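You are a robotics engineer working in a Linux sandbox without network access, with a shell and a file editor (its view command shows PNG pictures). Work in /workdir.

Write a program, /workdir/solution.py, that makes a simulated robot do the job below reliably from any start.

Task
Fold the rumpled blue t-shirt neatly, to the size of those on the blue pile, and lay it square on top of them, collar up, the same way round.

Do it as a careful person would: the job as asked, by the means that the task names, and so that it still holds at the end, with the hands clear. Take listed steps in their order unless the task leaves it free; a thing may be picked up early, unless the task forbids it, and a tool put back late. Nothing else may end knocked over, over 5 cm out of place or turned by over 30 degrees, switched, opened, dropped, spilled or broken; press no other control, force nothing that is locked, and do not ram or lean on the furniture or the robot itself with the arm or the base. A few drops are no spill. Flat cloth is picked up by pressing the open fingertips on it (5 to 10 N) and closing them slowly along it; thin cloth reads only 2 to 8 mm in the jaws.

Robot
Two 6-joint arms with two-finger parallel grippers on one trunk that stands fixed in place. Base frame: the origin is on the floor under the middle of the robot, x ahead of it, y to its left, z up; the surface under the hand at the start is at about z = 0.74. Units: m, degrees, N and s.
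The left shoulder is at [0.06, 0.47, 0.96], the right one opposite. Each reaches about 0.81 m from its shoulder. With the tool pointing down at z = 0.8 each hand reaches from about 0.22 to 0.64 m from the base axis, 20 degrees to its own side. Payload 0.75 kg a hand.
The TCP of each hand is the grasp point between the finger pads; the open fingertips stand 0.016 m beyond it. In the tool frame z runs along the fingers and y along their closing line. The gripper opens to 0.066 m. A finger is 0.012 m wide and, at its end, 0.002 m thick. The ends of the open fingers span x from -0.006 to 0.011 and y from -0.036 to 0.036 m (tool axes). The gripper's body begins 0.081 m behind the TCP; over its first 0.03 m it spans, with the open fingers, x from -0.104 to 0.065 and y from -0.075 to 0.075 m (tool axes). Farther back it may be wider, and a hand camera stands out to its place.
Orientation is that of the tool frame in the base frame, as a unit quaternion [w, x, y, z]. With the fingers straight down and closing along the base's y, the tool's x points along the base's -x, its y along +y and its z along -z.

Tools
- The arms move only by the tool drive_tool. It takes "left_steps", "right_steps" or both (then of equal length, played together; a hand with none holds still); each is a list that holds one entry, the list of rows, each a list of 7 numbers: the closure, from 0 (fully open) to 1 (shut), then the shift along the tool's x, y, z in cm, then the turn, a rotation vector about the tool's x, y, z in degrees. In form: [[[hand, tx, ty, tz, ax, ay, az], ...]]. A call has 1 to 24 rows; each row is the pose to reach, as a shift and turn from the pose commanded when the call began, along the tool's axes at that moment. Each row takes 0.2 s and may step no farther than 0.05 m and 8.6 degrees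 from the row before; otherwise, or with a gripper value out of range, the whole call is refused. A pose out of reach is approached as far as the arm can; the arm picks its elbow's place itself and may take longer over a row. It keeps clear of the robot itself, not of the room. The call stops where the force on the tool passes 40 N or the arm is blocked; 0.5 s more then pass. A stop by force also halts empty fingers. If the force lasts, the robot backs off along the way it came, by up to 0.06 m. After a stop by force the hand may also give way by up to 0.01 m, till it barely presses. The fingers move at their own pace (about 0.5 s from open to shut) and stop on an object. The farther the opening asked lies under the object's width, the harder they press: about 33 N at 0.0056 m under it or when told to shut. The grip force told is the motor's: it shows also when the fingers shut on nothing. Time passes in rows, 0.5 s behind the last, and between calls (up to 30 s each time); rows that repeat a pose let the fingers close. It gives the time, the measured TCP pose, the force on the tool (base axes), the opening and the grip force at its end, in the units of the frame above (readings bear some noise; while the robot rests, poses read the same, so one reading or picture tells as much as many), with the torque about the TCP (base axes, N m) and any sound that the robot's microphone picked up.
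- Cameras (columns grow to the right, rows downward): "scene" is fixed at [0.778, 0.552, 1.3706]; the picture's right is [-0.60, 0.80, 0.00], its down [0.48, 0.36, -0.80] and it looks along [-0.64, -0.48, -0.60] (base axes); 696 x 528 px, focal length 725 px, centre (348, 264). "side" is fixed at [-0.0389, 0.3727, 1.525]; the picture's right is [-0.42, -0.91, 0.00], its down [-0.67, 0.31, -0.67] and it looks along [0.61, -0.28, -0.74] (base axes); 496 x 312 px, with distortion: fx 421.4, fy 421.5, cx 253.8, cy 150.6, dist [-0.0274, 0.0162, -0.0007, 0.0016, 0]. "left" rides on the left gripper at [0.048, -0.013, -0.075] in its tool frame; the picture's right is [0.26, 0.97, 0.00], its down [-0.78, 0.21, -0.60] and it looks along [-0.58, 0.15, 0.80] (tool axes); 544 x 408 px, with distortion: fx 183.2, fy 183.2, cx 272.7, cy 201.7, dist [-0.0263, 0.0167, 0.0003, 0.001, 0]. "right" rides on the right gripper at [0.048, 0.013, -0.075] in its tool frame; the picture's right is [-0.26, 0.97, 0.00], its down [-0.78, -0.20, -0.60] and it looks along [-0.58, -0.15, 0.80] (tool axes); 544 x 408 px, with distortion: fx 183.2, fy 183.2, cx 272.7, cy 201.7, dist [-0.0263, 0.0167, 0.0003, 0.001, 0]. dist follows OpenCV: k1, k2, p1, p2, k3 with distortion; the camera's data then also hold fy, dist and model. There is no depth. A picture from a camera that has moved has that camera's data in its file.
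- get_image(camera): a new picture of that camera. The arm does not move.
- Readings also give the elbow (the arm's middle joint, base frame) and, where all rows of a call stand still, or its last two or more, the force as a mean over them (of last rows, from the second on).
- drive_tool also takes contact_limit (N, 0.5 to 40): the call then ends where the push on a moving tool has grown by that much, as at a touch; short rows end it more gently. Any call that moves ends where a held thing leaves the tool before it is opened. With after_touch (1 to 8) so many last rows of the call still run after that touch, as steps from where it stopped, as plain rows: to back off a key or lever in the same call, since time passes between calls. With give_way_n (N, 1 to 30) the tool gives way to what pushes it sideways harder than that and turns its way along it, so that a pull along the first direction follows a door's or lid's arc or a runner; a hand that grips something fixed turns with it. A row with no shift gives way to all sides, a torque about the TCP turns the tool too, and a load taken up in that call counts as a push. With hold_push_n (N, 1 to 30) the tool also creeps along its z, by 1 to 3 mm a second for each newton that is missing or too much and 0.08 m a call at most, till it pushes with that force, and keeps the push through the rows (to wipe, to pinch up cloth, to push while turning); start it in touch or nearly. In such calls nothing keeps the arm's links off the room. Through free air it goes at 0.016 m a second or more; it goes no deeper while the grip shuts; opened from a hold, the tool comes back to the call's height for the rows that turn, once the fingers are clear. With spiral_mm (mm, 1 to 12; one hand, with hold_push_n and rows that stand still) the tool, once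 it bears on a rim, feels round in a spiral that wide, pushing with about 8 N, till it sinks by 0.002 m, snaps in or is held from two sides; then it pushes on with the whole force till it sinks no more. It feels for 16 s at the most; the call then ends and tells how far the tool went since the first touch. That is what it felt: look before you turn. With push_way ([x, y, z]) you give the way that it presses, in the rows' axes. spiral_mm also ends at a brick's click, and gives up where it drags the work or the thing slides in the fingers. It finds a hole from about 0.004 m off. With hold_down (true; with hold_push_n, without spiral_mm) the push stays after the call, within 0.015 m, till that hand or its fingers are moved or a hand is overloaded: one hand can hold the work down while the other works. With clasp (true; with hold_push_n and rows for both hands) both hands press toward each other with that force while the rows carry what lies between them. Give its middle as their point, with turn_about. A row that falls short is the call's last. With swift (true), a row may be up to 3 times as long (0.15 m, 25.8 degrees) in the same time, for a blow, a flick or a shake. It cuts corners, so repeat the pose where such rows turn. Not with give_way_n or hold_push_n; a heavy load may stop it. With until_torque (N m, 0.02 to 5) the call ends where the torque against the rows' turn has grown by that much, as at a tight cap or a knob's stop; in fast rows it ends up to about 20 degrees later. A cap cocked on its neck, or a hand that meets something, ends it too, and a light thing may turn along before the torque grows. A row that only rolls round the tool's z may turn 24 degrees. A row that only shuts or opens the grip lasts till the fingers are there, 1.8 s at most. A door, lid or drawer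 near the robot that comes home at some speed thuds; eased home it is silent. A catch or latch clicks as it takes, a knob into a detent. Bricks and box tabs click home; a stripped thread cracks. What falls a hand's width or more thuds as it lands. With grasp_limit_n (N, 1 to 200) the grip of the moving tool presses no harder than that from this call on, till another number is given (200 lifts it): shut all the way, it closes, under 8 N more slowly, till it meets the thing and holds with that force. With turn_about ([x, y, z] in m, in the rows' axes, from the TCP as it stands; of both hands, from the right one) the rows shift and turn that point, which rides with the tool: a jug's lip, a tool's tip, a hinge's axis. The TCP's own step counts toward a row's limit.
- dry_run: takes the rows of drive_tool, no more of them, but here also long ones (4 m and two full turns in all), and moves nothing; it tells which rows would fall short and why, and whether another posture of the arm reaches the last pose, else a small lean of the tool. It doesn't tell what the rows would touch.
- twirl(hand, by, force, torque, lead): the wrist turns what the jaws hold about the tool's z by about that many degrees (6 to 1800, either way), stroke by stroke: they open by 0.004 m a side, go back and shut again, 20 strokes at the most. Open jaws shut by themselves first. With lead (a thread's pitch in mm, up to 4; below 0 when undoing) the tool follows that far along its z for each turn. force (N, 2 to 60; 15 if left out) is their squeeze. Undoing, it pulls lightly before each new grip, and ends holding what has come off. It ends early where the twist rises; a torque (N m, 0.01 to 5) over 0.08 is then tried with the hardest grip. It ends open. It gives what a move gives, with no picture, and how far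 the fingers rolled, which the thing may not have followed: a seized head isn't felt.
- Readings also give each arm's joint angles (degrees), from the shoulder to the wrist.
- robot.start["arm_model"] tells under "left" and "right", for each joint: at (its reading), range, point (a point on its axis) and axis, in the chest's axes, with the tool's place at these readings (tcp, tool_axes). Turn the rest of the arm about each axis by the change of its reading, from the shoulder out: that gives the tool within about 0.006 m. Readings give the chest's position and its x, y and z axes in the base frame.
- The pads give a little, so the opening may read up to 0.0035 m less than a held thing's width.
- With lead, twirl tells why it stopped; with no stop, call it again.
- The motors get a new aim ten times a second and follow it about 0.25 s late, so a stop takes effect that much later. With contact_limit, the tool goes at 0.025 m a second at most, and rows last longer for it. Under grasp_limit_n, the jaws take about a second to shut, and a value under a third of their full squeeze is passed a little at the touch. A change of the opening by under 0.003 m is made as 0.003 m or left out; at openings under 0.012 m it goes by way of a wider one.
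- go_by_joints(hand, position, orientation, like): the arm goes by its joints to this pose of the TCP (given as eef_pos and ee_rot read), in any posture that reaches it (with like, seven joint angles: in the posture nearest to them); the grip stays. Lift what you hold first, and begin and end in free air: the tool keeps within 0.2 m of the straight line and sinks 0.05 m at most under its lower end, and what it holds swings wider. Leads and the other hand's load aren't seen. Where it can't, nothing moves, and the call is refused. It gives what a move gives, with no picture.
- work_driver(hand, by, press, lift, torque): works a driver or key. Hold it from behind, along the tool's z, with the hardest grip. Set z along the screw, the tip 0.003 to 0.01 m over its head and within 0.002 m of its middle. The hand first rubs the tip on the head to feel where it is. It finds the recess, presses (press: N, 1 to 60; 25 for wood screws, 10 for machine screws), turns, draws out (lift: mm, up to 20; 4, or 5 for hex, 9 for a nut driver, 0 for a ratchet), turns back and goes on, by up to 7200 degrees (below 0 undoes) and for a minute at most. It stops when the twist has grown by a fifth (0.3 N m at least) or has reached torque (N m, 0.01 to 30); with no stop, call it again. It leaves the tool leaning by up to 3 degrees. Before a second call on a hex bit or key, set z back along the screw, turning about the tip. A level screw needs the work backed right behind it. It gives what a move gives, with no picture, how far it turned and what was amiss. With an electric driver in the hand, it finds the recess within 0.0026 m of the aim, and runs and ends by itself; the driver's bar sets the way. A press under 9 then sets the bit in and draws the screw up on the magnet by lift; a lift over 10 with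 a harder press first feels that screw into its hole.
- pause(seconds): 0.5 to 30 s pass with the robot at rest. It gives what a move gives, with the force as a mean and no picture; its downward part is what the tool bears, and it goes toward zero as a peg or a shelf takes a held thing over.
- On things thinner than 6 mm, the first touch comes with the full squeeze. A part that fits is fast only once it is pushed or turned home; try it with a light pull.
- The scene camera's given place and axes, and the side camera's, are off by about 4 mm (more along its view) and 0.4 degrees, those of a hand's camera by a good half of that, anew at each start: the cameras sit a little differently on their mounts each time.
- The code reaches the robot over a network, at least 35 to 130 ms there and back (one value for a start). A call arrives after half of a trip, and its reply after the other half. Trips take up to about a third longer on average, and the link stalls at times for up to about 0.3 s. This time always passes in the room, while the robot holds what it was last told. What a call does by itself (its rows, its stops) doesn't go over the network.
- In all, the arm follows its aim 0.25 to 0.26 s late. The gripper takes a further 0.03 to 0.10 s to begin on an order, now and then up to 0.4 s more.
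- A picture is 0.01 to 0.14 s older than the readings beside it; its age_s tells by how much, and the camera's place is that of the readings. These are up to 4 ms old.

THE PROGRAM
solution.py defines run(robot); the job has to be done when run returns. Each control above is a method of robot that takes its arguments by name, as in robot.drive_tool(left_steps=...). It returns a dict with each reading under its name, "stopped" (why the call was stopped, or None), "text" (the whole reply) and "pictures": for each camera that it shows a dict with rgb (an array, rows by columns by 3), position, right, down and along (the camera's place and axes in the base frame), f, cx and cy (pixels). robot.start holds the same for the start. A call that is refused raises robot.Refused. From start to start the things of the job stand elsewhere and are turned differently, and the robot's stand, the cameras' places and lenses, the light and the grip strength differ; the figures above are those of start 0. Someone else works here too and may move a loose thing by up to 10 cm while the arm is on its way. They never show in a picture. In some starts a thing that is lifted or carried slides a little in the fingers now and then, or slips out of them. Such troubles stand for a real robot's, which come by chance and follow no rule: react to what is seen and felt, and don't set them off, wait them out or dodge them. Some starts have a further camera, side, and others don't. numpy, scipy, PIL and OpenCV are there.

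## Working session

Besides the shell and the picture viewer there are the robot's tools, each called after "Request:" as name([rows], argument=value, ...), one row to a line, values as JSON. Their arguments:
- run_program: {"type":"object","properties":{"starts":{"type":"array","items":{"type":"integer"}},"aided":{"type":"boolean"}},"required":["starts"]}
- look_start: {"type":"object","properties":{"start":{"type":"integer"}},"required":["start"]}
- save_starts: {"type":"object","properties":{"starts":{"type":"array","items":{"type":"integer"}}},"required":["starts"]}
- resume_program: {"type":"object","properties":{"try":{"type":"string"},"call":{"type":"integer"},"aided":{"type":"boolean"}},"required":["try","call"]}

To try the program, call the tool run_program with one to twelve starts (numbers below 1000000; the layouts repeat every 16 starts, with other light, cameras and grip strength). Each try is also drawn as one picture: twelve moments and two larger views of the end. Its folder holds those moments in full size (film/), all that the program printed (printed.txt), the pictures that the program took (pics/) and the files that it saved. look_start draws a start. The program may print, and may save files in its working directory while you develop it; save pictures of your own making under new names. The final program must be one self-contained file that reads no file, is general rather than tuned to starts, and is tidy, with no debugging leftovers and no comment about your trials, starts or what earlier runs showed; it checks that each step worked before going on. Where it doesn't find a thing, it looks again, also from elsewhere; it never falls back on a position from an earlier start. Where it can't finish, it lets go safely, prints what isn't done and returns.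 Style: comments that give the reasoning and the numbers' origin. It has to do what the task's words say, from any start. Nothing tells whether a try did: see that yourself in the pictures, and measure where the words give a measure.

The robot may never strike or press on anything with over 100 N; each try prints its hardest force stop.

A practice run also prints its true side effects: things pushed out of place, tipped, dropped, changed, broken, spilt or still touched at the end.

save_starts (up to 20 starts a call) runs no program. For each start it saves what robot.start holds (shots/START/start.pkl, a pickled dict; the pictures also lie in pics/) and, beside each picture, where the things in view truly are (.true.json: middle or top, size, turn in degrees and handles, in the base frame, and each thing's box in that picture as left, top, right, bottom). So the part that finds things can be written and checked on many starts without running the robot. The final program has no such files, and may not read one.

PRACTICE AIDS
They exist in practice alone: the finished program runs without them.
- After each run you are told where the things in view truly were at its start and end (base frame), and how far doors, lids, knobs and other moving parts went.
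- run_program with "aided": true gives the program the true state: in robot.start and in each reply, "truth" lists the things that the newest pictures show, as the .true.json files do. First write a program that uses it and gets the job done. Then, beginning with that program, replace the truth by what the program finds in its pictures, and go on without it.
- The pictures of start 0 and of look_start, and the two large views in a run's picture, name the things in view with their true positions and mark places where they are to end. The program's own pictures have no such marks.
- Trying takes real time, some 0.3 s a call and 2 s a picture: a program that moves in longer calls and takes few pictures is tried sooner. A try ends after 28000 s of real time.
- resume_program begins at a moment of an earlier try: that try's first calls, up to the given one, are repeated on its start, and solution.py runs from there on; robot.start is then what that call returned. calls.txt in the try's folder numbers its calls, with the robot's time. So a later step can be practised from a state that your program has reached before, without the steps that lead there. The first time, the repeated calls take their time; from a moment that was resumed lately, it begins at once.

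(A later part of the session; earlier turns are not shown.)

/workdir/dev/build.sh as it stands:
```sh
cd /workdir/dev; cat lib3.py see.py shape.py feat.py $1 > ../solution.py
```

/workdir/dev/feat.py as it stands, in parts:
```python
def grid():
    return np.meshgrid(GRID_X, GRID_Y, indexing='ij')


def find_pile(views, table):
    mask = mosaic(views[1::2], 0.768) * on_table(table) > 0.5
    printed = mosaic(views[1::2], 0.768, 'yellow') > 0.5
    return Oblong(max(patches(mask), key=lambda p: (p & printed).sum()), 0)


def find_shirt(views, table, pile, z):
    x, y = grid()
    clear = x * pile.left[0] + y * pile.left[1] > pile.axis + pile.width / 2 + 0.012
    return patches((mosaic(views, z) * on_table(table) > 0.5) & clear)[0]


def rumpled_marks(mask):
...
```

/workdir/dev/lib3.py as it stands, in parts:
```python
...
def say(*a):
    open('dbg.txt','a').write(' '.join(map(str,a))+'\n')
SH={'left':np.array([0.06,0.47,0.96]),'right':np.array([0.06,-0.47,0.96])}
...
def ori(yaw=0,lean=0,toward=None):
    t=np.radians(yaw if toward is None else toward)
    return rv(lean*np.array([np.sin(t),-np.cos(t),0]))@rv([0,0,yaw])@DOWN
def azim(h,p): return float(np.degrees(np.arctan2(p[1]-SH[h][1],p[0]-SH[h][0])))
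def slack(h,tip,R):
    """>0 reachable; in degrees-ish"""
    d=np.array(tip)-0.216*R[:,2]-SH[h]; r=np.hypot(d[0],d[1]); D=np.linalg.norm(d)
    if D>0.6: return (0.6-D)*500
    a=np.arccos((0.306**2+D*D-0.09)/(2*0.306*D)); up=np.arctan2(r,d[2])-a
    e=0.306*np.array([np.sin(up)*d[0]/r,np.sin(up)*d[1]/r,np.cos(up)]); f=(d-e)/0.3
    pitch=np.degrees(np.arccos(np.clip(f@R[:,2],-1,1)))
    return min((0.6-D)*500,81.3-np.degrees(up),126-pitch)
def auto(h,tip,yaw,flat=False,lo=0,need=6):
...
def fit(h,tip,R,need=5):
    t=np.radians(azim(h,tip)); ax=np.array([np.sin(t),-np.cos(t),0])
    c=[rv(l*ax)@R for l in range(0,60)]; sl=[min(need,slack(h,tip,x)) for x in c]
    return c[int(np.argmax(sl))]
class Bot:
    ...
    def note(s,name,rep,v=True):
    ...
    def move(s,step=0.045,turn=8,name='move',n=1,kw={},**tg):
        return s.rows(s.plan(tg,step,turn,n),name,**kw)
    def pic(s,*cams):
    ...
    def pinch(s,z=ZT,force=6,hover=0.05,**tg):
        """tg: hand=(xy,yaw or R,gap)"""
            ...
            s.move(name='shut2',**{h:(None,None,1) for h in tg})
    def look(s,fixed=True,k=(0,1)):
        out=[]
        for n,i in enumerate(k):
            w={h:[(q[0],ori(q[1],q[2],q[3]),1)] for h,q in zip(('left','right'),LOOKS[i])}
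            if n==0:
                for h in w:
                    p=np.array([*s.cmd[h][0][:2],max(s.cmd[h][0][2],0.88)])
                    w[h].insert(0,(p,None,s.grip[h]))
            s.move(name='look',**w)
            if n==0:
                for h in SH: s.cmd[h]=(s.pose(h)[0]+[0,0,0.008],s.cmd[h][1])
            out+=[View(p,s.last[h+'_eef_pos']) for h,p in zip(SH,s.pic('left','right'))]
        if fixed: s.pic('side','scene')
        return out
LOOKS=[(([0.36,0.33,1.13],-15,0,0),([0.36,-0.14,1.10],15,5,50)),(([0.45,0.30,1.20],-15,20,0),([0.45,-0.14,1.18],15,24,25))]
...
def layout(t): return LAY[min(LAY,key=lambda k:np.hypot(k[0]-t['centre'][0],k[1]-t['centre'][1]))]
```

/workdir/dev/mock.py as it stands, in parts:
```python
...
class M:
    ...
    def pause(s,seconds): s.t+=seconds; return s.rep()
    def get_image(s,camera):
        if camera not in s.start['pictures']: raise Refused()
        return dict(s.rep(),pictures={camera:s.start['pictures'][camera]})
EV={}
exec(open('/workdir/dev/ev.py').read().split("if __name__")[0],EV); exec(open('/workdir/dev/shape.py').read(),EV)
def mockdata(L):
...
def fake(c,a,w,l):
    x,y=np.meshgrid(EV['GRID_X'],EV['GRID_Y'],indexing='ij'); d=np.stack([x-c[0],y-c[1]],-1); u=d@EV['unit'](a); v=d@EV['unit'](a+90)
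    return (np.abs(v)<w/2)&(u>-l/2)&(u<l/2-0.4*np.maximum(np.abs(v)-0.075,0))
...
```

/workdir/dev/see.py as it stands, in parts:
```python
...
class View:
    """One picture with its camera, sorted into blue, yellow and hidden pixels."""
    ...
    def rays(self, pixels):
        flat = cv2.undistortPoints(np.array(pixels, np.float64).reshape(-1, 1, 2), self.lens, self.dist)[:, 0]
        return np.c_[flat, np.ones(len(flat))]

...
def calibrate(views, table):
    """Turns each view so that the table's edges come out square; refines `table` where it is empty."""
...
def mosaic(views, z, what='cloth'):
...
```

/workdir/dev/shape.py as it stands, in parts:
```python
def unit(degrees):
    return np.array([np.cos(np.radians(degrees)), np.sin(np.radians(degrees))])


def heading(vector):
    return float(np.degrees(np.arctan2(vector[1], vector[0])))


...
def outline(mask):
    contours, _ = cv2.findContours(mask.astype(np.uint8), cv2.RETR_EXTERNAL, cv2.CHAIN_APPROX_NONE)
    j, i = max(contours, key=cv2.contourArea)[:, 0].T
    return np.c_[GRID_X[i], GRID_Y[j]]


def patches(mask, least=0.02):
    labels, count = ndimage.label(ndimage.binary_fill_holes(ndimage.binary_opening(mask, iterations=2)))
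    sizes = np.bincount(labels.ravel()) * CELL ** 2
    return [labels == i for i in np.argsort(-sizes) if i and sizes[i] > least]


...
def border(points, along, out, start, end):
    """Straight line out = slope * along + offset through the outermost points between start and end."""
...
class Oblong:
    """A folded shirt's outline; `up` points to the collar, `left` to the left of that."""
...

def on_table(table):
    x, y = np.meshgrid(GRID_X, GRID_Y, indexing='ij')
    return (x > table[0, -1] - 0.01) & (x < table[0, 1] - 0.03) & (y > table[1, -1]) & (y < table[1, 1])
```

```bash
cd /workdir; cat > dev/push.py <<'E'


HALF = np.array([0.177, 0.138])
GYRATION = 0.121


def spin(vectors, degrees):
    c, s = np.cos(np.radians(degrees)), np.sin(np.radians(degrees))
    return np.stack([c * vectors[..., 0] - s * vectors[..., 1], s * vectors[..., 0] + c * vectors[..., 1]], -1)


def slide(centre, angle, spot, normal, length):
    """Pose of the pile after a push at `spot` along `normal` (its own axes) has moved its middle by `length`."""
    turned = np.degrees(length * (spot[..., 0] * normal[..., 1] - spot[..., 1] * normal[..., 0]) / GYRATION ** 2)
    chord = length * np.sinc(turned / 360)
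    return centre + spin(normal, angle + turned / 2) * chord[..., None], angle + turned


def plan_pushes(centre, angle, goal, goal_angle, table, left_limit):
    faces = [((s, -side * HALF[1]), (0, side)) for side in (1, -1) for s in np.linspace(-0.12, 0.10, 12)]
    faces += [((-HALF[0], s), (1, 0)) for s in np.linspace(-0.09, 0.09, 10)]
    lengths = np.r_[0, 0.006, np.arange(0.012, 0.17, 0.008)]
    spot, normal = (np.repeat(np.array(part, float), len(lengths), 0) for part in zip(*faces))
    length = np.tile(lengths, len(faces))
    corners = HALF * [[1, 1], [1, -1], [-1, 1], [-1, -1]]

    def cost(centre, angle):
        total = 0.08 * length + 0.008 * (length > 0)
        for share in (0, 0.5, 1):
            c, a = slide(centre, angle, spot, normal, share * length)
            tip = c + spin(spot, a)
            bad = np.maximum(np.linalg.norm(tip - SH['right'][:2], axis=-1) - 0.60, 0) + np.maximum(0.255 - tip[..., 0], 0) + np.maximum(tip[..., 1] + 0.04 - left_limit, 0)
            if share:
                rim = c[..., None, :] + spin(corners, a[..., None])
                bad = bad + np.maximum(rim[..., 1].max(-1) - left_limit, 0) + np.maximum(table[0, -1] - 0.025 - rim[..., 0].min(-1), 0)
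                bad = bad + np.maximum(table[1, -1] - 0.025 - rim[..., 1].min(-1), 0)
            total = total + bad * (length > 0)
        return total, c, a

    first, c1, a1 = cost(np.array(centre), np.array(angle))
    second, c2, a2 = cost(c1[:, None], a1[:, None])
    total = first[:, None] + second + np.hypot(np.linalg.norm(c2 - goal, axis=-1), 0.12 * np.radians(a2 - goal_angle))
    return [(spot[i], normal[i], length[i]) for i in np.unravel_index(np.argmin(total), total.shape) if length[i]]


def push(b, centre, angle, spot, normal, length):
    way = heading(normal)
    flip = 180 * round((azim('right', centre + spin(spot, angle)) - angle - way - 0.5 * (slide(centre, angle, spot, normal, length)[1] - angle)) / 180)

    def pose(share, back, z):
        c, a = slide(centre, angle, spot, normal, share * length)
        tip = [*(c + spin(spot - back * normal, a)), z]
        for lean in range(15, -30, -3):
            R = ori(a + way + flip, lean, a + way)
            if slack('right', tip, R) > 4:
                break
        return tip, R, 0
    b.move(name='push over', step=[0.045, 0.045, 0.02], right=[([*b.cmd['right'][0][:2], max(0.9, b.cmd['right'][0][2])], None, 0), pose(0, 0.035, 0.88), pose(0, 0.035, 0.765)])
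    off = b.pose('right')[0][2] - 0.765
    z = 0.75 - np.clip(off, -0.01, 0.015)
    b.move(name='push', step=0.015, turn=5, right=[pose(0, 0.035, z)] + [pose(share, 0.006, z) for share in np.linspace(0, 1, 7)])
    b.pic('right')
    b.move(name='push off', step=0.03, right=[pose(1, 0.035, 0.76), pose(1, 0.04, 0.88)])
    return slide(centre, angle, spot, normal, length)


def see_pile(b, table, guess, left_limit, z=0.768):
    views = b.look(hands=('right',))
    if 'MOCK' in globals():
        return Oblong(fake(guess[0], guess[1], 0.275, 0.354), guess[1])
    calibrate(views, table)
    mask = (mosaic(views, z) * on_table(table, 0.04) > 0.5) & (grid()[1] < left_limit)
    printed = mosaic(views, z, 'yellow') > 0.5
    return Oblong(max(patches(mask), key=lambda p: (p & printed).sum()), guess[1])


def move_pile(b, table, pile, goal, goal_angle, left_limit, tolerance, z=0.768):
    for _ in range(4):
        miss = np.linalg.norm(pile.centre - goal), abs(pile.angle - goal_angle)
        say('pile at', pile.centre, round(pile.angle, 1), 'size', round(pile.width, 3), round(pile.length, 3), 'goal', goal, goal_angle)
        pushes = plan_pushes(pile.centre, pile.angle, goal, goal_angle, table, left_limit)
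        if (miss[0] < tolerance[0] and miss[1] < tolerance[1]) or not pushes:
            break
        guess = push(b, pile.centre, pile.angle, *pushes[0])
        say('pushed', pushes, 'expect', guess)
        pile = see_pile(b, table, guess, left_limit + 0.02, z)
    return pile
E
cat > dev/e7.py <<'E'


def release(b, away):
    b.move(name='release', n=1, **{h: [(None, None, 0.6), (b.cmd[h][0] + [*away[h], 0.09], None, 0.6)] for h in away})


def survey(b, table):
    views = b.look()
    if 'MOCK' not in globals():
        calibrate(views, table)
    return views


def spread_out(b, table, pile, marks, P):
    yaw, hem, lobe, cuff = marks
    x0 = table[0, -1]
    spot = hem - 0.002 * unit(yaw) - 0.006 * unit(yaw + 90)
    b.pinch(left=(spot, yaw, 0.05), right=(lobe + P['along'] * (cuff - lobe), yaw - 10, 0.05))
    for _ in range(2):
        w = b.last['left_gripper_width']
        if 0.001 < w < 0.0055:
            break
        spot = spot + (0.005 if w > 0.001 else -0.005) * unit(yaw)
        release(b, {'left': [0, 0]})
        b.pinch(left=(spot, yaw, 0.05))
    pl, pr = b.pose('left')[0], b.pose('right')[0]
    yr = min(0.07, table[1, 1] - 0.60)
    b.move(left=[(pl + [0, 0, 0.1], yaw), ([0.38, yr + 0.53, 1.05], 0), ([0.33, yr + 0.53, 1.34], 0), ([x0 - 0.03, yr + 0.57, 1.34], 0)],
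           right=[(pr + [0, 0, 0.1], yaw - 10), ([0.38, yr, 1.07], 0), ([0.33, yr, 1.37], 0), ([x0 - 0.03, yr, 1.37], 0)])
    yl = yr + 0.56
    neck = P['edge'] - 0.135 + 0.5 * (x0 - 0.24)
    hc = neck + 0.03
    xr = neck + 0.19
    zr = 0.917 + (neck - xr + 0.247) / 0.79
    say('neck', neck, 'xr', xr, 'zr', zr)
    b.move(left=[([x0 - 0.03, yl, 1.09], 0), ([x0 + 0.18, yl, 0.90], 0), ([hc + 0.17, yl, 0.825], 0)],
           right=[([x0 - 0.03, yr, 1.12], 0), ([x0 + 0.2, yr, 1.0], 0), ([xr, yr, zr], 0)])
    b.move(step=0.03, left=[([hc + 0.178, yl, 0.815], 0), ([hc + 0.135, yl - 0.005, 0.80], 0), ([hc + 0.085 - P['hem_in'], yl - 0.01, 0.765], 0)],
           right=[([neck + 0.182, yr, 0.905], 0), ([neck + 0.11, yr + 0.005, 0.85], 0), ([neck + 0.025, yr + 0.01, 0.77], 0)])
    release(b, {h: [-0.02, 0] for h in SH})


class FarEdge:
    def __init__(self, mask):
        self.rim = rim = outline(mask)
        far = rim[rim[:, 0] > rim[:, 0].max() - 0.1]
        line = border(rim, unit(90), unit(0), far[:, 1].min() + 0.04, far[:, 1].max() - 0.03)
        self.yaw = -np.degrees(np.arctan(line[0]))
        self.out, self.along = unit(self.yaw), unit(self.yaw + 90)
        self.own = own = rim @ np.array([self.out, self.along]).T - [line[1] * np.cos(np.radians(self.yaw)), 0]
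        self.origin = rim[0] - own[0] @ np.array([self.out, self.along])
        self.right = own[np.abs(own[:, 0] + 0.016) < 0.006, 1].min()
        self.left = own[np.abs(own[:, 0] + 0.022) < 0.012, 1].max()

    def at(self, out, along):
        return self.origin + out * self.out + along * self.along

    def rim_at(self, along):
        return self.own[np.abs(self.own[:, 1] - along) < 0.008, 0].max()


def fold_in_half(b, E, P):
    inset = P['h_in']
    start = np.array([E.rim_at(E.left - 0.02) - inset, E.left - 0.008])
    end = np.array([E.rim_at(E.right + 0.03) - inset, E.right + P['h_end']])
    say('edge', E.yaw, E.at(0, E.right), E.at(0, E.left), start, end)
    b.pinch(left=(E.at(*start), E.yaw, 0.05))
    half = (start[1] - end[1]) / 2
    way = []
    for a, k in ((10, 1), (35, 1), (60, 1), (90, 1), (120, 1), (145, 1), (165, 1), (180, 1)):
        u = (1 - np.cos(np.radians(a))) / 2
        p = start + (end - start) * u + [P['h_out'] * np.sin(np.radians(a)), 0]
        tip = [*E.at(*p), 0.765 + P['h_arc'] * half * np.sin(np.radians(a))]
        way.append((tip, auto('left', tip, E.yaw, True, need=4)))
    b.move(step=0.03, left=way[:4])
    b.pic('scene')
    b.move(step=0.03, left=way[4:])
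    release(b, {'left': -0.02 * E.along})
    return E.at(0, E.right)


def lay_on_pile(b, table, pile, E, shoulder, P):
    s = (shoulder - E.origin) @ E.along + P['s_down']
    m = min(E.left - 0.016, s + 0.325)
    grips = {'right': (E.rim_at(s + 0.005) - P['bite'], s), 'left': (E.rim_at(m - 0.005) - P['bite'], m)}
    spot = {h: E.at(*g) for h, g in grips.items()}
    say('half', E.yaw, E.right, E.left, grips, spot)
    b.pinch(right=(spot['right'], E.yaw + 90 - P['diag'], 0.055), left=(spot['left'], E.yaw - 90 + P['diag'], 0.055))
    span = np.linalg.norm(spot['left'] - spot['right']) + P['taut']
    foot = (pile.length - span - 0.055) / 2 + 0.014
    ups = {'left': foot, 'right': foot + span}
    yaws = {'left': pile.angle + P['diag'], 'right': pile.angle + 180 - P['diag']}
    top = 0.78

    def pose(h, w, z, tilt=0):
        tip = [*pile.at(ups[h], w), top + z]
        return tip, fit(h, tip, ori(yaws[h], tilt, pile.angle + 90))
    b.move(step=0.03, **{h: [([*spot[h], 0.80], None), ([spot[h][0] - 0.08, spot[h][1], 1.0], None), ([spot[h][0] - 0.16, spot[h][1], 1.31], None)] for h in SH})
    b.pic('scene')
    b.move(step=0.03, **{h: [pose(h, -0.15, 0.54)] for h in SH})
    b.r.pause(seconds=1.0)
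    b.pic('scene', 'side')
    far = 0.137 + P['over']
    b.move(step=0.03, **{h: [pose(h, -0.14, 0.47), pose(h, far - 0.06, 0.30), pose(h, far, 0.265)] for h in SH})
    b.pic('scene', 'side')
    b.move(step=0.025, **{h: [pose(h, far - 0.01, 0.25), pose(h, 0.02, 0.21, P['tilt'] / 2), pose(h, -0.09, 0.11, P['tilt']), pose(h, -0.135, 0.03, P['tilt'])] for h in SH})
    b.pic('left', 'right')
    away = -pile.left
    b.move(name='release', n=[2, 1, 1], **{h: [(None, None, 0.55), (b.cmd[h][0] + [*(0.025 * away), 0.02], None, 0.55), (b.cmd[h][0] + [*(0.025 * away), 0.12], None, 0.55)] for h in SH})


def run(robot):
    b = Bot(robot)
    L = layout(b.truth)
    P = dict(along=0.32, edge=0.51, hem_in=0.015, h_in=0.015, h_end=-0.01, h_out=0.01, h_arc=0.85, s_down=0.014, bite=0.008, diag=0, taut=0.004, over=0.04, tilt=15, psi=-72)
    P.update({2: dict(h_arc=0.6), 3: dict(h_in=0.04), 4: dict(diag=35), 5: dict(h_out=0.04, tilt=30), 6: dict(bite=0.016, over=0.06), 7: dict(h_arc=0.95, tilt=0),
              8: dict(h_in=0.04, h_arc=0.6, diag=35), 9: dict(h_end=-0.025, over=0.02), 11: dict(bite=0.0, tilt=30), 15: dict(h_end=0.005, bite=0.016)}.get(L, {}))
    say('layout', L, P)
    table = {}
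    mock = 'MOCK' in globals()
    if mock:
        table, looks = MOCK(L)
        see = lambda: (b.look(), looks[0])[1]
    else:
        see = lambda: survey(b, table)
    views = see()
    home = pile = find_pile(views, table)
    say('table', table, 'pile', pile.centre, pile.angle, pile.width, pile.length)
    spread_out(b, table, pile, rumpled_marks(find_shirt(views, table, pile, 0.748)), P)
    ym = min(0.07, table[1, 1] - 0.60) - 0.07
    views = see()
    shoulder = fold_in_half(b, FarEdge(fake((0.38, ym + 0.305), -90, 0.27, 0.666) if mock else find_shirt(views, table, pile, 0.745)), P)
    views = see()
    mask = fake((0.38, ym + 0.145), -90, 0.27, 0.35) if mock else find_shirt(views, table, pile, 0.75)
    E = FarEdge(mask)
    limit = E.rim[:, 1].min() - 0.005
    pile = move_pile(b, table, pile, np.array([table[0, -1] + 0.2, limit - 0.225]), P['psi'], limit, (0.025, 10))
    if abs(pile.angle - P['psi']) > 20:
        return
    lay_on_pile(b, table, pile, E, shoulder, P)
    pile = see_pile(b, table, (pile.centre, pile.angle), 0.15, 0.785)
    b.pic('side', 'scene')
    move_pile(b, table, pile, home.centre, home.angle, 0.15, (0.02, 8), 0.785)
E
python - <<'E'
s=open('/workdir/dev/lib3.py').read()
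old=s[s.index("    def look(s"):s.index("LOOKS=[")]
new='''    def look(s,fixed=False,k=(0,1),hands=('left','right')):
        out=[]
        for n,i in enumerate(k):
            w={h:[(q[0],ori(q[1],q[2],q[3]),1)] for h,q in zip(('left','right'),LOOKS[i])}
            if n==0:
                for h in w:
                    p=np.array([*s.cmd[h][0][:2],max(s.cmd[h][0][2],0.88)])
                    w[h].insert(0,(p,None,s.grip[h]))
            s.move(name='look',**w)
            if n==0:
                for h in SH: s.cmd[h]=(s.pose(h)[0]+[0,0,0.008],s.cmd[h][1])
            out+=[View(p,s.last[h+'_eef_pos']) for h,p in zip(hands,s.pic(*hands))]
        if fixed: s.pic('side','scene')
        return out
'''
open('/workdir/dev/lib3.py','w').write(s.replace(old,new))
s=open('/workdir/dev/shape.py').read()
s=s.replace("def on_table(table):","def on_table(table, beyond=0.01):").replace("table[0, -1] - 0.01)","table[0, -1] - beyond)").replace("(y > table[1, -1])","(y > table[1, -1] - beyond)").replace("(y < table[1, 1])","(y < table[1, 1] + beyond)")
open('/workdir/dev/shape.py','w').write(s)
E
echo 'cd /workdir/dev; cat lib3.py see.py shape.py feat.py push.py $1 > ../solution.py' > dev/build.sh
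sh dev/build.sh e7.py; time python dev/mock.py 2 4 14; grep -E "pile at|pushed|edge|half|pinch" /tmp/mock/dbg.txt | sed 's/np.float64//g; s/array//g'
```

```text
2 t 70.0
4 t 72.4
   !! slack move left [ 0.499 -0.044  0.765] 0.6
   !! slack release left [ 0.499 -0.044  0.765] 0.6
14 t 72.6
   !! reach left [ 0.499 -0.054  0.765] -0.4
   !! slack move left [ 0.499 -0.054  0.765] -0.4
   !! slack release left [ 0.499 -0.054  0.765] -0.4
layout 14 {'along': 0.32, 'edge': 0.51, 'hem_in': 0.015, 'h_in': 0.015, 'h_end': -0.01, 'h_out': 0.01, 'h_arc': 0.85, 's_down': 0.014, 'bite': 0.008, 'diag': 0, 'taut': 0.004, 'over': 0.04, 'tilt': 15, 'psi': -72}
   pinch {'left': ([0.59, 0.409, 0.74], 0), 'right': ([0.463, -0.1, 0.74], 0)}
edge -0.0 [ 0.514 -0.044] [0.514 0.604] [-0.015  0.596] [-0.015 -0.054]
   pinch {'left': ([0.499, 0.596, 0.74], 0)}
pile at [ 0.503 -0.343] 0.7 size 0.276 0.349 goal [ 0.486 -0.292] -72
pushed [(([0.08 , 0.138]), ([ 0., -1.]), (0.028)), (([-0.12 , -0.138]), ([0., 1.]), (0.092))] expect (([ 0.501, -0.371]), (-8.051986570304381))
pile at [ 0.501 -0.371] -8.0 size 0.274 0.354 goal [ 0.486 -0.292] -72
pushed [(([-0.12 , -0.138]), ([0., 1.]), (0.092))] expect (([ 0.546, -0.293]), (-51.2368939621015))
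pile at [ 0.546 -0.293] -51.2 size 0.274 0.354 goal [ 0.486 -0.292] -72
real	0m7.973s
user	0m7.434s
sys	0m0.663s
```

```bash
cd /workdir; cat > dev/e8.py <<'E'


def truth_pile(b):
    rep = b.r.get_image(camera='right')
    b.note('pic right', rep, False)
    ts = sorted([t for t in rep['truth'] if t['name'].startswith('folded')], key=lambda t: -t['centre'][2])
    say('truth', [(t['centre'], t['yaw'], t['tilt']) for t in ts])
    return np.array(ts[0]['centre'][:2]), ts[0]['yaw'] + 90


def run(robot):
    global GYRATION
    b = Bot(robot)
    L = layout(b.truth)
    GYRATION = {5: 0.121, 15: 0.16, 8: 0.2, 0: 0.16}[L]
    view = lambda: b.move(right=[([*b.cmd['right'][0][:2], 0.95], None), ([0.38, -0.25, 1.08], 0)])
    view()
    c, a = truth_pile(b)
    for spot, normal, length in (((0.10, 0.138), (0, -1), 0.05), ((-0.13, -0.138), (0, 1), 0.09), ((0.10, 0.138), (0, -1), 0.05)) if L else (((0.177, -0.09), (-1, 0), 0.04), ((-0.13, -0.138), (0, 1), 0.06), ((-0.177, 0.09), (1, 0), 0.05)):
        say('push', spot, normal, length, 'expect', push(b, c, a, np.array(spot), np.array(normal, float), length))
        view()
        c, a = truth_pile(b)
E
sh dev/build.sh e8.py
```

```text
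(no output)
```

Request:
run_program(starts=[0,5,8,15], aided=true)

```text
start 0: the program ran to its end; ended at 36 s after 24 calls; force stops 1, the hardest at 40 N; side effects: none; picture: runs/008_start0/film.png
truly, at the start (base frame, m): blue t-shirt middle [0.421, 0.17, 0.758], its own corners (two of the hem, then the upper outer ends) [[0.475, 0.498, 0.742], [0.5, 0.479, 0.742], [0.412, -0.069, 0.741], [0.47, -0.061, 0.761]], the middle of its top edge [0.34, 0.13, 0.741], 31% lying open; folded blue t-shirt middle [0.462, -0.291, 0.769], turned -89.0 degrees; folded blue t-shirt middle [0.48, -0.298, 0.749], turned -91.0 degrees
truly, at the end (base frame, m): blue t-shirt middle [0.421, 0.17, 0.758], its own corners (two of the hem, then the upper outer ends) [[0.475, 0.498, 0.742], [0.5, 0.479, 0.742], [0.412, -0.069, 0.741], [0.47, -0.061, 0.761]], the middle of its top edge [0.34, 0.13, 0.741], 31% lying open; folded blue t-shirt middle [0.442, -0.269, 0.769], turned -109.0 degrees; folded blue t-shirt middle [0.438, -0.268, 0.749], turned -104.0 degrees

start 5: the program ran to its end; ended at 42 s after 20 calls; force stops 0; side effects: ws pile was pushed out of place; picture: runs/008_start5/film.png
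truly, at the start (base frame, m): blue t-shirt middle [0.469, 0.175, 0.758], its own corners (two of the hem, then the upper outer ends) [[0.458, 0.507, 0.742], [0.487, 0.494, 0.742], [0.507, -0.061, 0.741], [0.562, -0.042, 0.761]], the middle of its top edge [0.397, 0.121, 0.741], 31% lying open; folded blue t-shirt middle [0.462, -0.341, 0.769], turned -89.0 degrees; folded blue t-shirt middle [0.48, -0.348, 0.749], turned -91.0 degrees
truly, at the end (base frame, m): blue t-shirt middle [0.469, 0.175, 0.758], its own corners (two of the hem, then the upper outer ends) [[0.458, 0.507, 0.742], [0.487, 0.494, 0.742], [0.507, -0.061, 0.741], [0.562, -0.042, 0.761]], the middle of its top edge [0.397, 0.121, 0.741], 31% lying open; folded blue t-shirt middle [0.445, -0.332, 0.769], turned -173.0 degrees; folded blue t-shirt middle [0.457, -0.349, 0.749], turned -171.0 degrees

start 8: the program ran to its end; ended at 39 s after 20 calls; force stops 0; side effects: ws pile was pushed out of place; picture: runs/008_start8/film.png
truly, at the start (base frame, m): blue t-shirt middle [0.431, 0.142, 0.758], its own corners (two of the hem, then the upper outer ends) [[0.456, 0.474, 0.742], [0.483, 0.457, 0.742], [0.443, -0.096, 0.741], [0.5, -0.084, 0.761]], the middle of its top edge [0.354, 0.096, 0.741], 31% lying open; folded blue t-shirt middle [0.462, -0.341, 0.769], turned -89.0 degrees; folded blue t-shirt middle [0.48, -0.348, 0.749], turned -91.0 degrees
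truly, at the end (base frame, m): blue t-shirt middle [0.431, 0.142, 0.758], its own corners (two of the hem, then the upper outer ends) [[0.456, 0.474, 0.742], [0.483, 0.457, 0.742], [0.443, -0.096, 0.741], [0.5, -0.084, 0.761]], the middle of its top edge [0.354, 0.096, 0.741], 31% lying open; folded blue t-shirt middle [0.445, -0.345, 0.769], turned -134.0 degrees; folded blue t-shirt middle [0.457, -0.345, 0.749], turned -131.0 degrees

start 15: the program ran to its end; ended at 39 s after 20 calls; force stops 0; side effects: ws pile was pushed out of place; picture: runs/008_start15/film.png
truly, at the start (base frame, m): blue t-shirt middle [0.491, 0.186, 0.758], its own corners (two of the hem, then the upper outer ends) [[0.477, 0.518, 0.742], [0.505, 0.505, 0.742], [0.531, -0.049, 0.741], [0.586, -0.031, 0.761]], the middle of its top edge [0.42, 0.131, 0.741], 31% lying open; folded blue t-shirt middle [0.462, -0.291, 0.769], turned -89.0 degrees; folded blue t-shirt middle [0.48, -0.298, 0.749], turned -91.0 degrees
truly, at the end (base frame, m): blue t-shirt middle [0.491, 0.186, 0.758], its own corners (two of the hem, then the upper outer ends) [[0.477, 0.518, 0.742], [0.505, 0.505, 0.742], [0.531, -0.049, 0.741], [0.586, -0.03, 0.761]], the middle of its top edge [0.42, 0.131, 0.741], 31% lying open; folded blue t-shirt middle [0.438, -0.291, 0.769], turned -149.0 degrees; folded blue t-shirt middle [0.448, -0.305, 0.749], turned -145.0 degrees
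```

```bash
cd /workdir; for s in 5 15 8 0; do echo == $s; grep -E "^truth|^push|!!|stop" runs/008_start$s/dbg.txt | sed 's/np.float64//g; s/array//g'; done; grep -A2 "push t=" runs/008_start5/dbg.txt runs/008_start0/dbg.txt | cut -c1-200
```

```text
== 5
truth [([0.462, -0.341, 0.769], -89.0, 0), ([0.48, -0.348, 0.749], -91.0, 0)]
push (0.1, 0.138) (0, -1) 0.05 expect (([ 0.45440203, -0.39017385]), (-18.566894171532798))
truth [([0.451, -0.392, 0.769], -107.0, 0), ([0.467, -0.391, 0.749], -107.0, 0)]
push (-0.13, -0.138) (0, 1) 0.09 expect (([ 0.50719867, -0.3247711 ]), (-62.78653236138674))
truth [([0.507, -0.323, 0.769], -153.0, 0), ([0.504, -0.335, 0.749], -151.0, 0)]
push (0.1, 0.138) (0, -1) 0.05 expect (([ 0.4594721 , -0.33772739]), (-82.5668941715328))
truth [([0.445, -0.332, 0.769], -173.0, 0), ([0.457, -0.349, 0.749], -171.0, 0)]
== 15
truth [([0.462, -0.291, 0.769], -89.0, 0), ([0.48, -0.298, 0.749], -91.0, 0)]
push (0.1, 0.138) (0, -1) 0.05 expect (([ 0.45800051, -0.34076009]), (-10.190581936148893))
truth [([0.447, -0.343, 0.769], -103.0, 0), ([0.468, -0.343, 0.749], -103.0, 0)]
push (-0.13, -0.138) (0, 1) 0.09 expect (([ 0.48624101, -0.26287429]), (-39.1859617305884))
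truth [([0.489, -0.272, 0.769], -133.0, 0), ([0.497, -0.278, 0.749], -132.0, 0)]
push (0.1, 0.138) (0, -1) 0.05 expect (([ 0.45155674, -0.30501614]), (-54.190581936148895))
truth [([0.438, -0.291, 0.769], -149.0, 0), ([0.448, -0.305, 0.749], -145.0, 0)]
== 8
truth [([0.462, -0.341, 0.769], -89.0, 0), ([0.48, -0.348, 0.749], -91.0, 0)]
push (0.1, 0.138) (0, -1) 0.05 expect (([ 0.45974989, -0.39091677]), (-6.16197243913529))
truth [([0.453, -0.38, 0.769], -96.0, 0), ([0.472, -0.386, 0.749], -97.0, 0)]
push (-0.13, -0.138) (0, 1) 0.09 expect (([ 0.47527132, -0.29312997]), (-22.759015507576574))
truth [([0.486, -0.303, 0.769], -123.0, 0), ([0.493, -0.306, 0.749], -122.0, 0)]
push (0.1, 0.138) (0, -1) 0.05 expect (([ 0.45622147, -0.34312463]), (-40.16197243913529))
truth [([0.445, -0.345, 0.769], -134.0, 0), ([0.457, -0.345, 0.749], -131.0, 0)]
== 0
truth [([0.462, -0.291, 0.769], -89.0, 0), ([0.48, -0.298, 0.749], -91.0, 0)]
push (0.177, -0.09) (-1, 0) 0.04 expect (([ 0.42208877, -0.28888836]), (-7.0572189940272025))
truth [([0.41, -0.285, 0.769], -96.0, 0), ([0.43, -0.3, 0.749], -98.0, 0)]
push (-0.13, -0.138) (0, 1) 0.06 expect (([ 0.42519556, -0.22719576]), (-23.457307820392266))
truth [([0.415, -0.255, 0.769], -102.0, 0), ([0.433, -0.269, 0.749], -102.0, 0)]
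[20 push* t=31.9 real=45] stopped in row 4 (right hand): the force on the tool passed its limit 
push (-0.177, 0.09) (1, 0) 0.05 expect (([ 0.46274458, -0.26962957]), (-22.071523742533998))
truth [([0.442, -0.269, 0.769], -109.0, 0), ([0.438, -0.268, 0.749], -104.0, 0)]
runs/008_start5/dbg.txt:[4 push t=10.7 real=12] 
runs/008_start5/dbg.txt-    l [0.437 0.348 0.977] off [-0.  0. -0.] F[ 1. -0. -0.] w0.0659 
runs/008_start5/dbg.txt-    r [ 0.592 -0.277  0.742] off [-3.  8. -4.] F[15.  8.  0.] w0.0659 
--
runs/008_start5/dbg.txt:[10 push t=25.3 real=30] 
runs/008_start5/dbg.txt-    l [0.438 0.348 0.977] off [-0.  0. -0.] F[ 1. -0. -0.] w0.0659 
runs/008_start5/dbg.txt-    r [ 0.321 -0.276  0.754] off [ 1. -1.  7.] F[-11. -11.  15.] w0.0655 
--
runs/008_start5/dbg.txt:[16 push t=37.2 real=48] 
runs/008_start5/dbg.txt-    l [0.438 0.349 0.977] off [-0.  0. -0.] F[1. 0. 0.] w0.0659 
runs/008_start5/dbg.txt-    r [ 0.615 -0.412  0.75 ] off [0. 7. 1.] F[-22.  -2.   3.] w0.0659 
--
runs/008_start0/dbg.txt:[4 push t=8.6 real=12] 
runs/008_start0/dbg.txt-    l [0.384 0.4   1.077] off [ 0. -0.  0.] F[-2. -1. -2.] w0.066 
runs/008_start0/dbg.txt-    r [ 0.595 -0.394  0.753] off [3. 7. 0.] F[25.  3.  5.] w0.066 
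--
runs/008_start0/dbg.txt:[10 push t=19.6 real=27] 
runs/008_start0/dbg.txt-    l [0.384 0.4   1.077] off [ 0. -0.  0.] F[-2. -1. -1.] w0.066 
runs/008_start0/dbg.txt-    r [ 0.265 -0.379  0.751] off [ 16. -71.   4.] F[ 5. -5.  6.] w0.066 row 9 (row 9: the arm would meet the robot's body; short by 0.012 m and 2.0 degr
--
runs/008_start0/dbg.txt:[19 push t=30.5 real=42] 
runs/008_start0/dbg.txt-    l [0.384 0.4   1.077] off [ 0. -0.  0.] F[-0.  0. -0.] w0.066 
runs/008_start0/dbg.txt-    r [ 0.217 -0.122  0.794] off [-110.   -5.   59.] F[1. 2. 4.] w0.066 row 1 (row 1: the arm would meet the robot's body; short by 0.016 m and 0.0 degr
```

View /workdir/runs/008_start5/film.png

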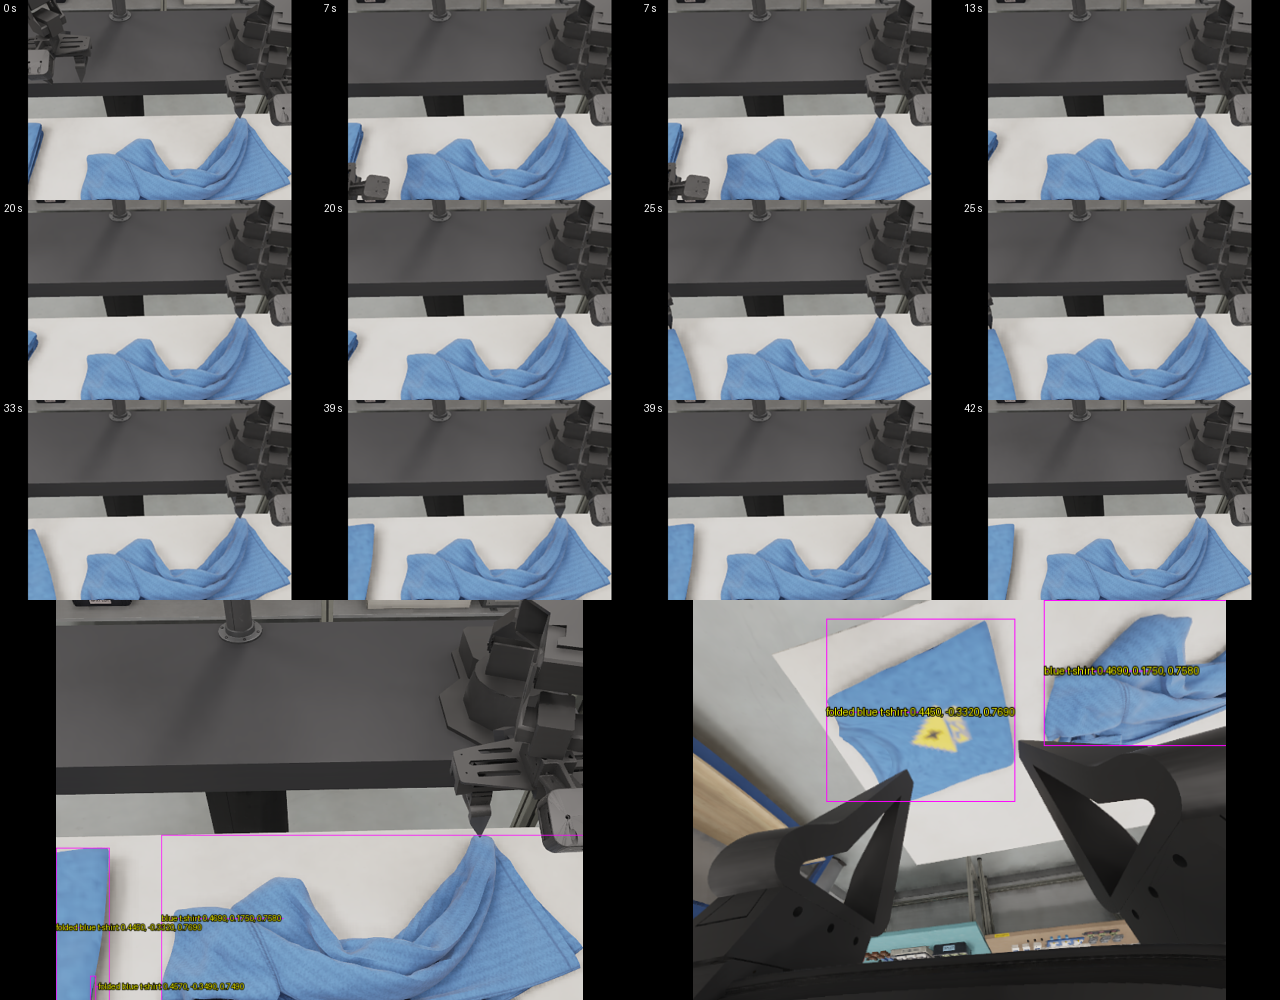

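```bash
cd /workdir; python - <<'E'
s=open('dev/push.py').read()
old=s[s.index("def plan_pushes"):s.index("def push(b")]
new='''def plan_pushes(centre, angle, goal, goal_angle, table, left_limit):
    faces = [((s, -side * HALF[1]), (0, side)) for side in (1, -1) for s in np.linspace(-0.13, 0.10, 9)]
    faces += [((-end * HALF[0], s), (end, 0)) for end in (1, -1) for s in np.linspace(-0.09, 0.09, 7)]
    lengths = np.r_[0, np.arange(0.01, 0.15, 0.01)]
    spot, normal = (np.repeat(np.array(part, float), len(lengths), 0) for part in zip(*faces))
    length = np.tile(lengths, len(faces))
    corners = np.array([[0.15, 0.137], [0.15, -0.137], [-0.177, 0.137], [-0.177, -0.137]])
    centres, angles, costs, plans = np.array([centre]), np.array([angle]), np.zeros(1), np.zeros((1, 0), int)
    for _ in range(3):
        total = costs[:, None] + 0.05 * length + 0.007 * (length > 0)
        for share in (0, 0.5, 1):
            c, a = slide(centres[:, None], angles[:, None], spot, normal, share * length)
            tip = c + spin(spot - 0.02 * normal, a)
            over = [np.linalg.norm(tip - SH['right'][:2], axis=-1) - 0.655, 0.285 - tip[..., 0], tip[..., 1] + 0.03 - left_limit]
            if share:
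                rim = c[..., None, :] + spin(corners, a[..., None])
                over += [rim[..., 1].max(-1) - left_limit, 0.225 - rim[..., 0].min(-1), table[1, -1] - 0.05 - rim[..., 1].min(-1)]
            total = total + np.maximum(over, 0).sum(0) * (length > 0)
        miss = np.hypot(np.linalg.norm(c - goal, axis=-1), 0.12 * np.radians(a - goal_angle))
        rank = np.where((length > 0) | (np.arange(len(length)) == 0), total + miss, 9)
        i, j = np.unravel_index(np.argsort(rank, axis=None)[:400], rank.shape)
        centres, angles, costs, plans = c[i, j], a[i, j], total[i, j], np.c_[plans[i], j]
    return [(spot[i], normal[i], length[i]) for i in plans[0] if length[i]]


'''
s=s.replace(old,new).replace("HALF = np.array([0.177, 0.138])","HALF = np.array([0.183, 0.143])")
s=s.replace("for share in np.linspace(0, 1, 7)])","for share in np.linspace(0, 1, 7)])").replace("pose(share, 0.006, z)","pose(share, 0.008, z)")
s=s.replace("""        for lean in range(15, -30, -3):
            R = ori(a + way + flip, lean, a + way)
            if slack('right', tip, R) > 4:
                break
        return tip, R, 0""","""        lean = 15 * np.clip((tip[0] - 0.28) / 0.06, 0, 1) if unit(a + way)[0] > 0.3 else 15
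        return tip, fit('right', tip, ori(a + way + flip, lean, a + way), 4), 0""")
s=s.replace("    b.pic('right')\n","")
s=s.replace("for _ in range(4):\n        miss","for _ in range(5):\n        miss")
open('dev/push.py','w').write(s)
s=open('dev/e7.py').read()
s=s.replace("way.append((tip, auto('left', tip, E.yaw, True, need=4)))","way.append((tip, auto('left', tip, E.yaw, need=5)))")
s=s.replace("np.array([table[0, -1] + 0.2, limit - 0.225])","np.array([0.44, limit - 0.21])").replace("psi=-72","psi=-75")
open('dev/e7.py','w').write(s)
E
sh dev/build.sh e7.py; for n in 2 4 14; do python dev/mock.py $n; grep -E "pile at|pushed|edge|half|pinch" /tmp/mock/dbg.txt | sed 's/np.float64//g; s/array//g' | cut -c1-250; done
```

```text
2 t 154.2
   !! slack move left [ 0.252 -0.126  1.32 ] -22.7
   !! slack move left [ 0.255 -0.125  1.297] -14.4
layout 2 {'along': 0.32, 'edge': 0.51, 'hem_in': 0.015, 'h_in': 0.015, 'h_end': -0.01, 'h_out': 0.01, 'h_arc': 0.6, 's_down': 0.014, 'bite': 0.008, 'diag': 0, 'taut': 0.004, 'over': 0.04, 'tilt': 15, 'psi': -75}
   pinch {'left': ([0.514, 0.429, 0.74], 0), 'right': ([0.392, -0.095, 0.74], 0)}
edge -0.0 [ 0.514 -0.012] [0.514 0.636] [-0.015  0.628] [-0.015 -0.022]
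   pinch {'left': ([0.499, 0.628, 0.74], 0)}
pile at [ 0.463 -0.298] 1.5 size 0.275 0.355 goal [ 0.44  -0.245] -75
pushed [(([0.1  , 0.143]), ([ 0., -1.]), (0.060000000000000005)), (([-0.101, -0.143]), ([0., 1.]), (0.060000000000000005)), (([ 0.183, -0.09 ]), ([-1.,  0.]), (0.08))] expect (([ 0.452, -0.357]), (-21.99913281406566))
pile at [ 0.452 -0.357] -22.0 size 0.274 0.354 goal [ 0.44  -0.245] -75
pushed [(([-0.101, -0.143]), ([0., 1.]), (0.05)), (([ 0.183, -0.09 ]), ([-1.,  0.]), (0.08))] expect (([ 0.479, -0.315]), (-41.794356897154735))
pile at [ 0.479 -0.315] -41.8 size 0.274 0.353 goal [ 0.44  -0.245] -75
pushed [(([-0.183,  0.03 ]), ([1., 0.]), (0.01)), (([ 0.183, -0.09 ]), ([-1.,  0.]), (0.09))] expect (([ 0.486, -0.322]), (-42.946467383623116))
pile at [ 0.486 -0.322] -43.0 size 0.274 0.353 goal [ 0.44  -0.245] -75
pushed [(([ 0.183, -0.09 ]), ([-1.,  0.]), (0.09))] expect (([ 0.44 , -0.246]), (-74.65756870947038))
pile at [ 0.44  -0.246] -74.6 size 0.274 0.354 goal [ 0.44  -0.245] -75
half -0.0 -0.013999999999999428 0.3180000000000009 {'right': ((-0.008), (0.0020000000000005725)), 'left': ((-0.008), (0.3020000000000009))} {'right': ([0.506, 0.002]), 'left': ([0.506, 0.302])}
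   pinch {'right': ([0.506, 0.002, 0.74], 28), 'left': ([0.506, 0.302, 0.74], 0)}
pile at [ 0.44  -0.246] -74.6 size 0.274 0.354 goal [ 0.463 -0.298] 1.4811401917736935
pushed [(([ 0.1  , -0.143]), ([0., 1.]), (0.06999999999999999)), (([-0.13 ,  0.143]), ([ 0., -1.]), (0.09999999999999999))] expect (([ 0.501, -0.212]), (-47.24336009723352))
pile at [ 0.501 -0.213] -47.2 size 0.274 0.353 goal [ 0.463 -0.298] 1.4811401917736935
pushed [(([-0.13 ,  0.143]), ([ 0., -1.]), (0.09999999999999999))] expect (([ 0.465, -0.302]), (3.6354479850452037))
pile at [ 0.466 -0.302] 3.6 size 0.273 0.353 goal [ 0.463 -0.298] 1.4811401917736935
4 t 154.6
   !! slack move left [ 0.245 -0.155  1.32 ] -31.6
   !! slack move left [ 0.248 -0.154  1.297] -23.5
layout 4 {'along': 0.32, 'edge': 0.51, 'hem_in': 0.015, 'h_in': 0.015, 'h_end': -0.01, 'h_out': 0.01, 'h_arc': 0.85, 's_down': 0.014, 'bite': 0.008, 'diag': 35, 'taut': 0.004, 'over': 0.04, 'tilt': 15, 'psi': -75}
   pinch {'left': ([0.473, 0.431, 0.74], 0), 'right': ([0.502, -0.103, 0.74], 0)}
edge -0.0 [ 0.514 -0.034] [0.514 0.614] [-0.015  0.606] [-0.015 -0.044]
   pinch {'left': ([0.499, 0.606, 0.74], 0)}
pile at [ 0.458 -0.342] 1.0 size 0.271 0.354 goal [ 0.44  -0.267] -75
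pushed [(([-0.13 , -0.143]), ([0., 1.]), (0.06999999999999999)), (([0.1  , 0.143]), ([ 0., -1.]), (0.05)), (([ 0.183, -0.09 ]), ([-1.,  0.]), (0.05))] expect (([ 0.478, -0.276]), (-34.62281072655981))
pile at [ 0.478 -0.276] -34.6 size 0.274 0.354 goal [ 0.44  -0.267] -75
pushed [(([0.1  , 0.143]), ([ 0., -1.]), (0.060000000000000005)), (([-0.015, -0.143]), ([0., 1.]), (0.02)), (([ 0.183, -0.09 ]), ([-1.,  0.]), (0.04))] expect (([ 0.435, -0.317]), (-58.106135563134345))
pile at [ 0.435 -0.317] -58.1 size 0.274 0.354 goal [ 0.44  -0.267] -75
pushed [(([-0.015, -0.143]), ([0., 1.]), (0.02)), (([ 0.183, -0.09 ]), ([-1.,  0.]), (0.04))] expect (([ 0.452, -0.307]), (-59.283265660057346))
pile at [ 0.452 -0.307] -59.3 size 0.274 0.354 goal [ 0.44  -0.267] -75
pushed [(([ 0.183, -0.09 ]), ([-1.,  0.]), (0.04))] expect (([ 0.436, -0.271]), (-73.36080128803758))
pile at [ 0.436 -0.271] -73.4 size 0.274 0.354 goal [ 0.44  -0.267] -75
half -0.0 -0.03599999999999945 0.2960000000000009 {'right': ((-0.008), (-0.01999999999999945)), 'left': ((-0.008), (0.28000000000000086))} {'right': ([ 0.506, -0.02 ]), 'left': ([0.506, 0.28 ])}
   pinch {'right': ([0.506, -0.02, 0.74], 13), 'left': ([0.506, 0.28, 0.74], 0)}
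pile at [ 0.436 -0.271] -73.3 size 0.274 0.354 goal [ 0.458 -0.342] 0.9889366656298643
pushed [(([ 0.1  , -0.143]), ([0., 1.]), (0.06999999999999999)), (([-0.101,  0.143]), ([ 0., -1.]), (0.12))] expect (([ 0.496, -0.236]), (-45.94162664019122))
pile at [ 0.496 -0.236] -45.9 size 0.274 0.353 goal [ 0.458 -0.342] 0.9889366656298643
pushed [(([-0.101,  0.143]), ([ 0., -1.]), (0.12))] expect (([ 0.452, -0.344]), (1.6624151733638541))
pile at [ 0.453 -0.344] 1.7 size 0.273 0.353 goal [ 0.458 -0.342] 0.9889366656298643
14 t 155.6
   !! slack move left [ 0.251 -0.161  1.32 ] -34.3
   !! slack move left [ 0.254 -0.16   1.297] -26.2
layout 14 {'along': 0.32, 'edge': 0.51, 'hem_in': 0.015, 'h_in': 0.015, 'h_end': -0.01, 'h_out': 0.01, 'h_arc': 0.85, 's_down': 0.014, 'bite': 0.008, 'diag': 0, 'taut': 0.004, 'over': 0.04, 'tilt': 15, 'psi': -75}
   pinch {'left': ([0.59, 0.409, 0.74], 0), 'right': ([0.463, -0.1, 0.74], 0)}
edge -0.0 [ 0.514 -0.044] [0.514 0.604] [-0.015  0.596] [-0.015 -0.054]
   pinch {'left': ([0.499, 0.596, 0.74], 0)}
pile at [ 0.503 -0.343] 0.7 size 0.276 0.349 goal [ 0.44  -0.277] -75
pushed [(([-0.13 , -0.143]), ([0., 1.]), (0.060000000000000005)), (([0.071, 0.143]), ([ 0., -1.]), (0.06999999999999999)), (([ 0.183, -0.09 ]), ([-1.,  0.]), (0.06999999999999999))] expect (([ 0.518, -0.286]), (-29.810372889048843))
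pile at [ 0.518 -0.286] -29.8 size 0.274 0.354 goal [ 0.44  -0.277] -75
pushed [(([0.071, 0.143]), ([ 0., -1.]), (0.06999999999999999)), (([ 0.183, -0.09 ]), ([-1.,  0.]), (0.06999999999999999))] expect (([ 0.474, -0.34 ]), (-49.33855909657974))
pile at [ 0.474 -0.34 ] -49.4 size 0.274 0.354 goal [ 0.44  -0.277] -75
pushed [(([ 0.183, -0.09 ]), ([-1.,  0.]), (0.06999999999999999))] expect (([ 0.441, -0.279]), (-74.01623534748744))
pile at [ 0.441 -0.279] -74.1 size 0.274 0.354 goal [ 0.44  -0.277] -75
half -0.0 -0.04599999999999946 0.28600000000000086 {'right': ((-0.008), (-0.029999999999999458)), 'left': ((-0.008), (0.27000000000000085))} {'right': ([ 0.506, -0.03 ]), 'left': ([0.506, 0.27 ])}
   pinch {'right': ([0.506, -0.03, 0.74], 17), 'left': ([0.506, 0.27, 0.74], 0)}
pile at [ 0.441 -0.279] -74.1 size 0.274 0.353 goal [ 0.503 -0.343] 0.7139820185423138
pushed [(([ 0.1  , -0.143]), ([0., 1.]), (0.11)), (([-0.101,  0.143]), ([ 0., -1.]), (0.06999999999999999)), (([-0.015,  0.143]), ([ 0., -1.]), (0.060000000000000005))] expect (([ 0.526, -0.214]), (-31.007436921704873))
pile at [ 0.526 -0.214] -31.0 size 0.275 0.354 goal [ 0.503 -0.343] 0.7139820185423138
pushed [(([-0.13 ,  0.143]), ([ 0., -1.]), (0.03)), (([-0.044,  0.143]), ([ 0., -1.]), (0.09999999999999999))] expect (([ 0.514, -0.241]), (-15.74946803750469))
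pile at [ 0.515 -0.241] -15.8 size 0.274 0.354 goal [ 0.503 -0.343] 0.7139820185423138
pushed [(([-0.044,  0.143]), ([ 0., -1.]), (0.09999999999999999))] expect (([ 0.502, -0.34 ]), (1.3698587669657893))
pile at [ 0.503 -0.34 ] 1.3 size 0.273 0.353 goal [ 0.503 -0.343] 0.7139820185423138
```

```bash
cd /workdir; sed -i 's/for l in range(0,60)\]/for l in range(0,110)]/' dev/lib3.py; sed -i 's/pose(h, -0.15, 0.54)/pose(h, -0.125, 0.53)/; s/pose(h, -0.14, 0.47)/pose(h, -0.12, 0.47)/' dev/e7.py; sh dev/build.sh e7.py; python dev/mock.py 2 4 14
```

```text
2 t 154.0
4 t 154.4
14 t 155.4
```

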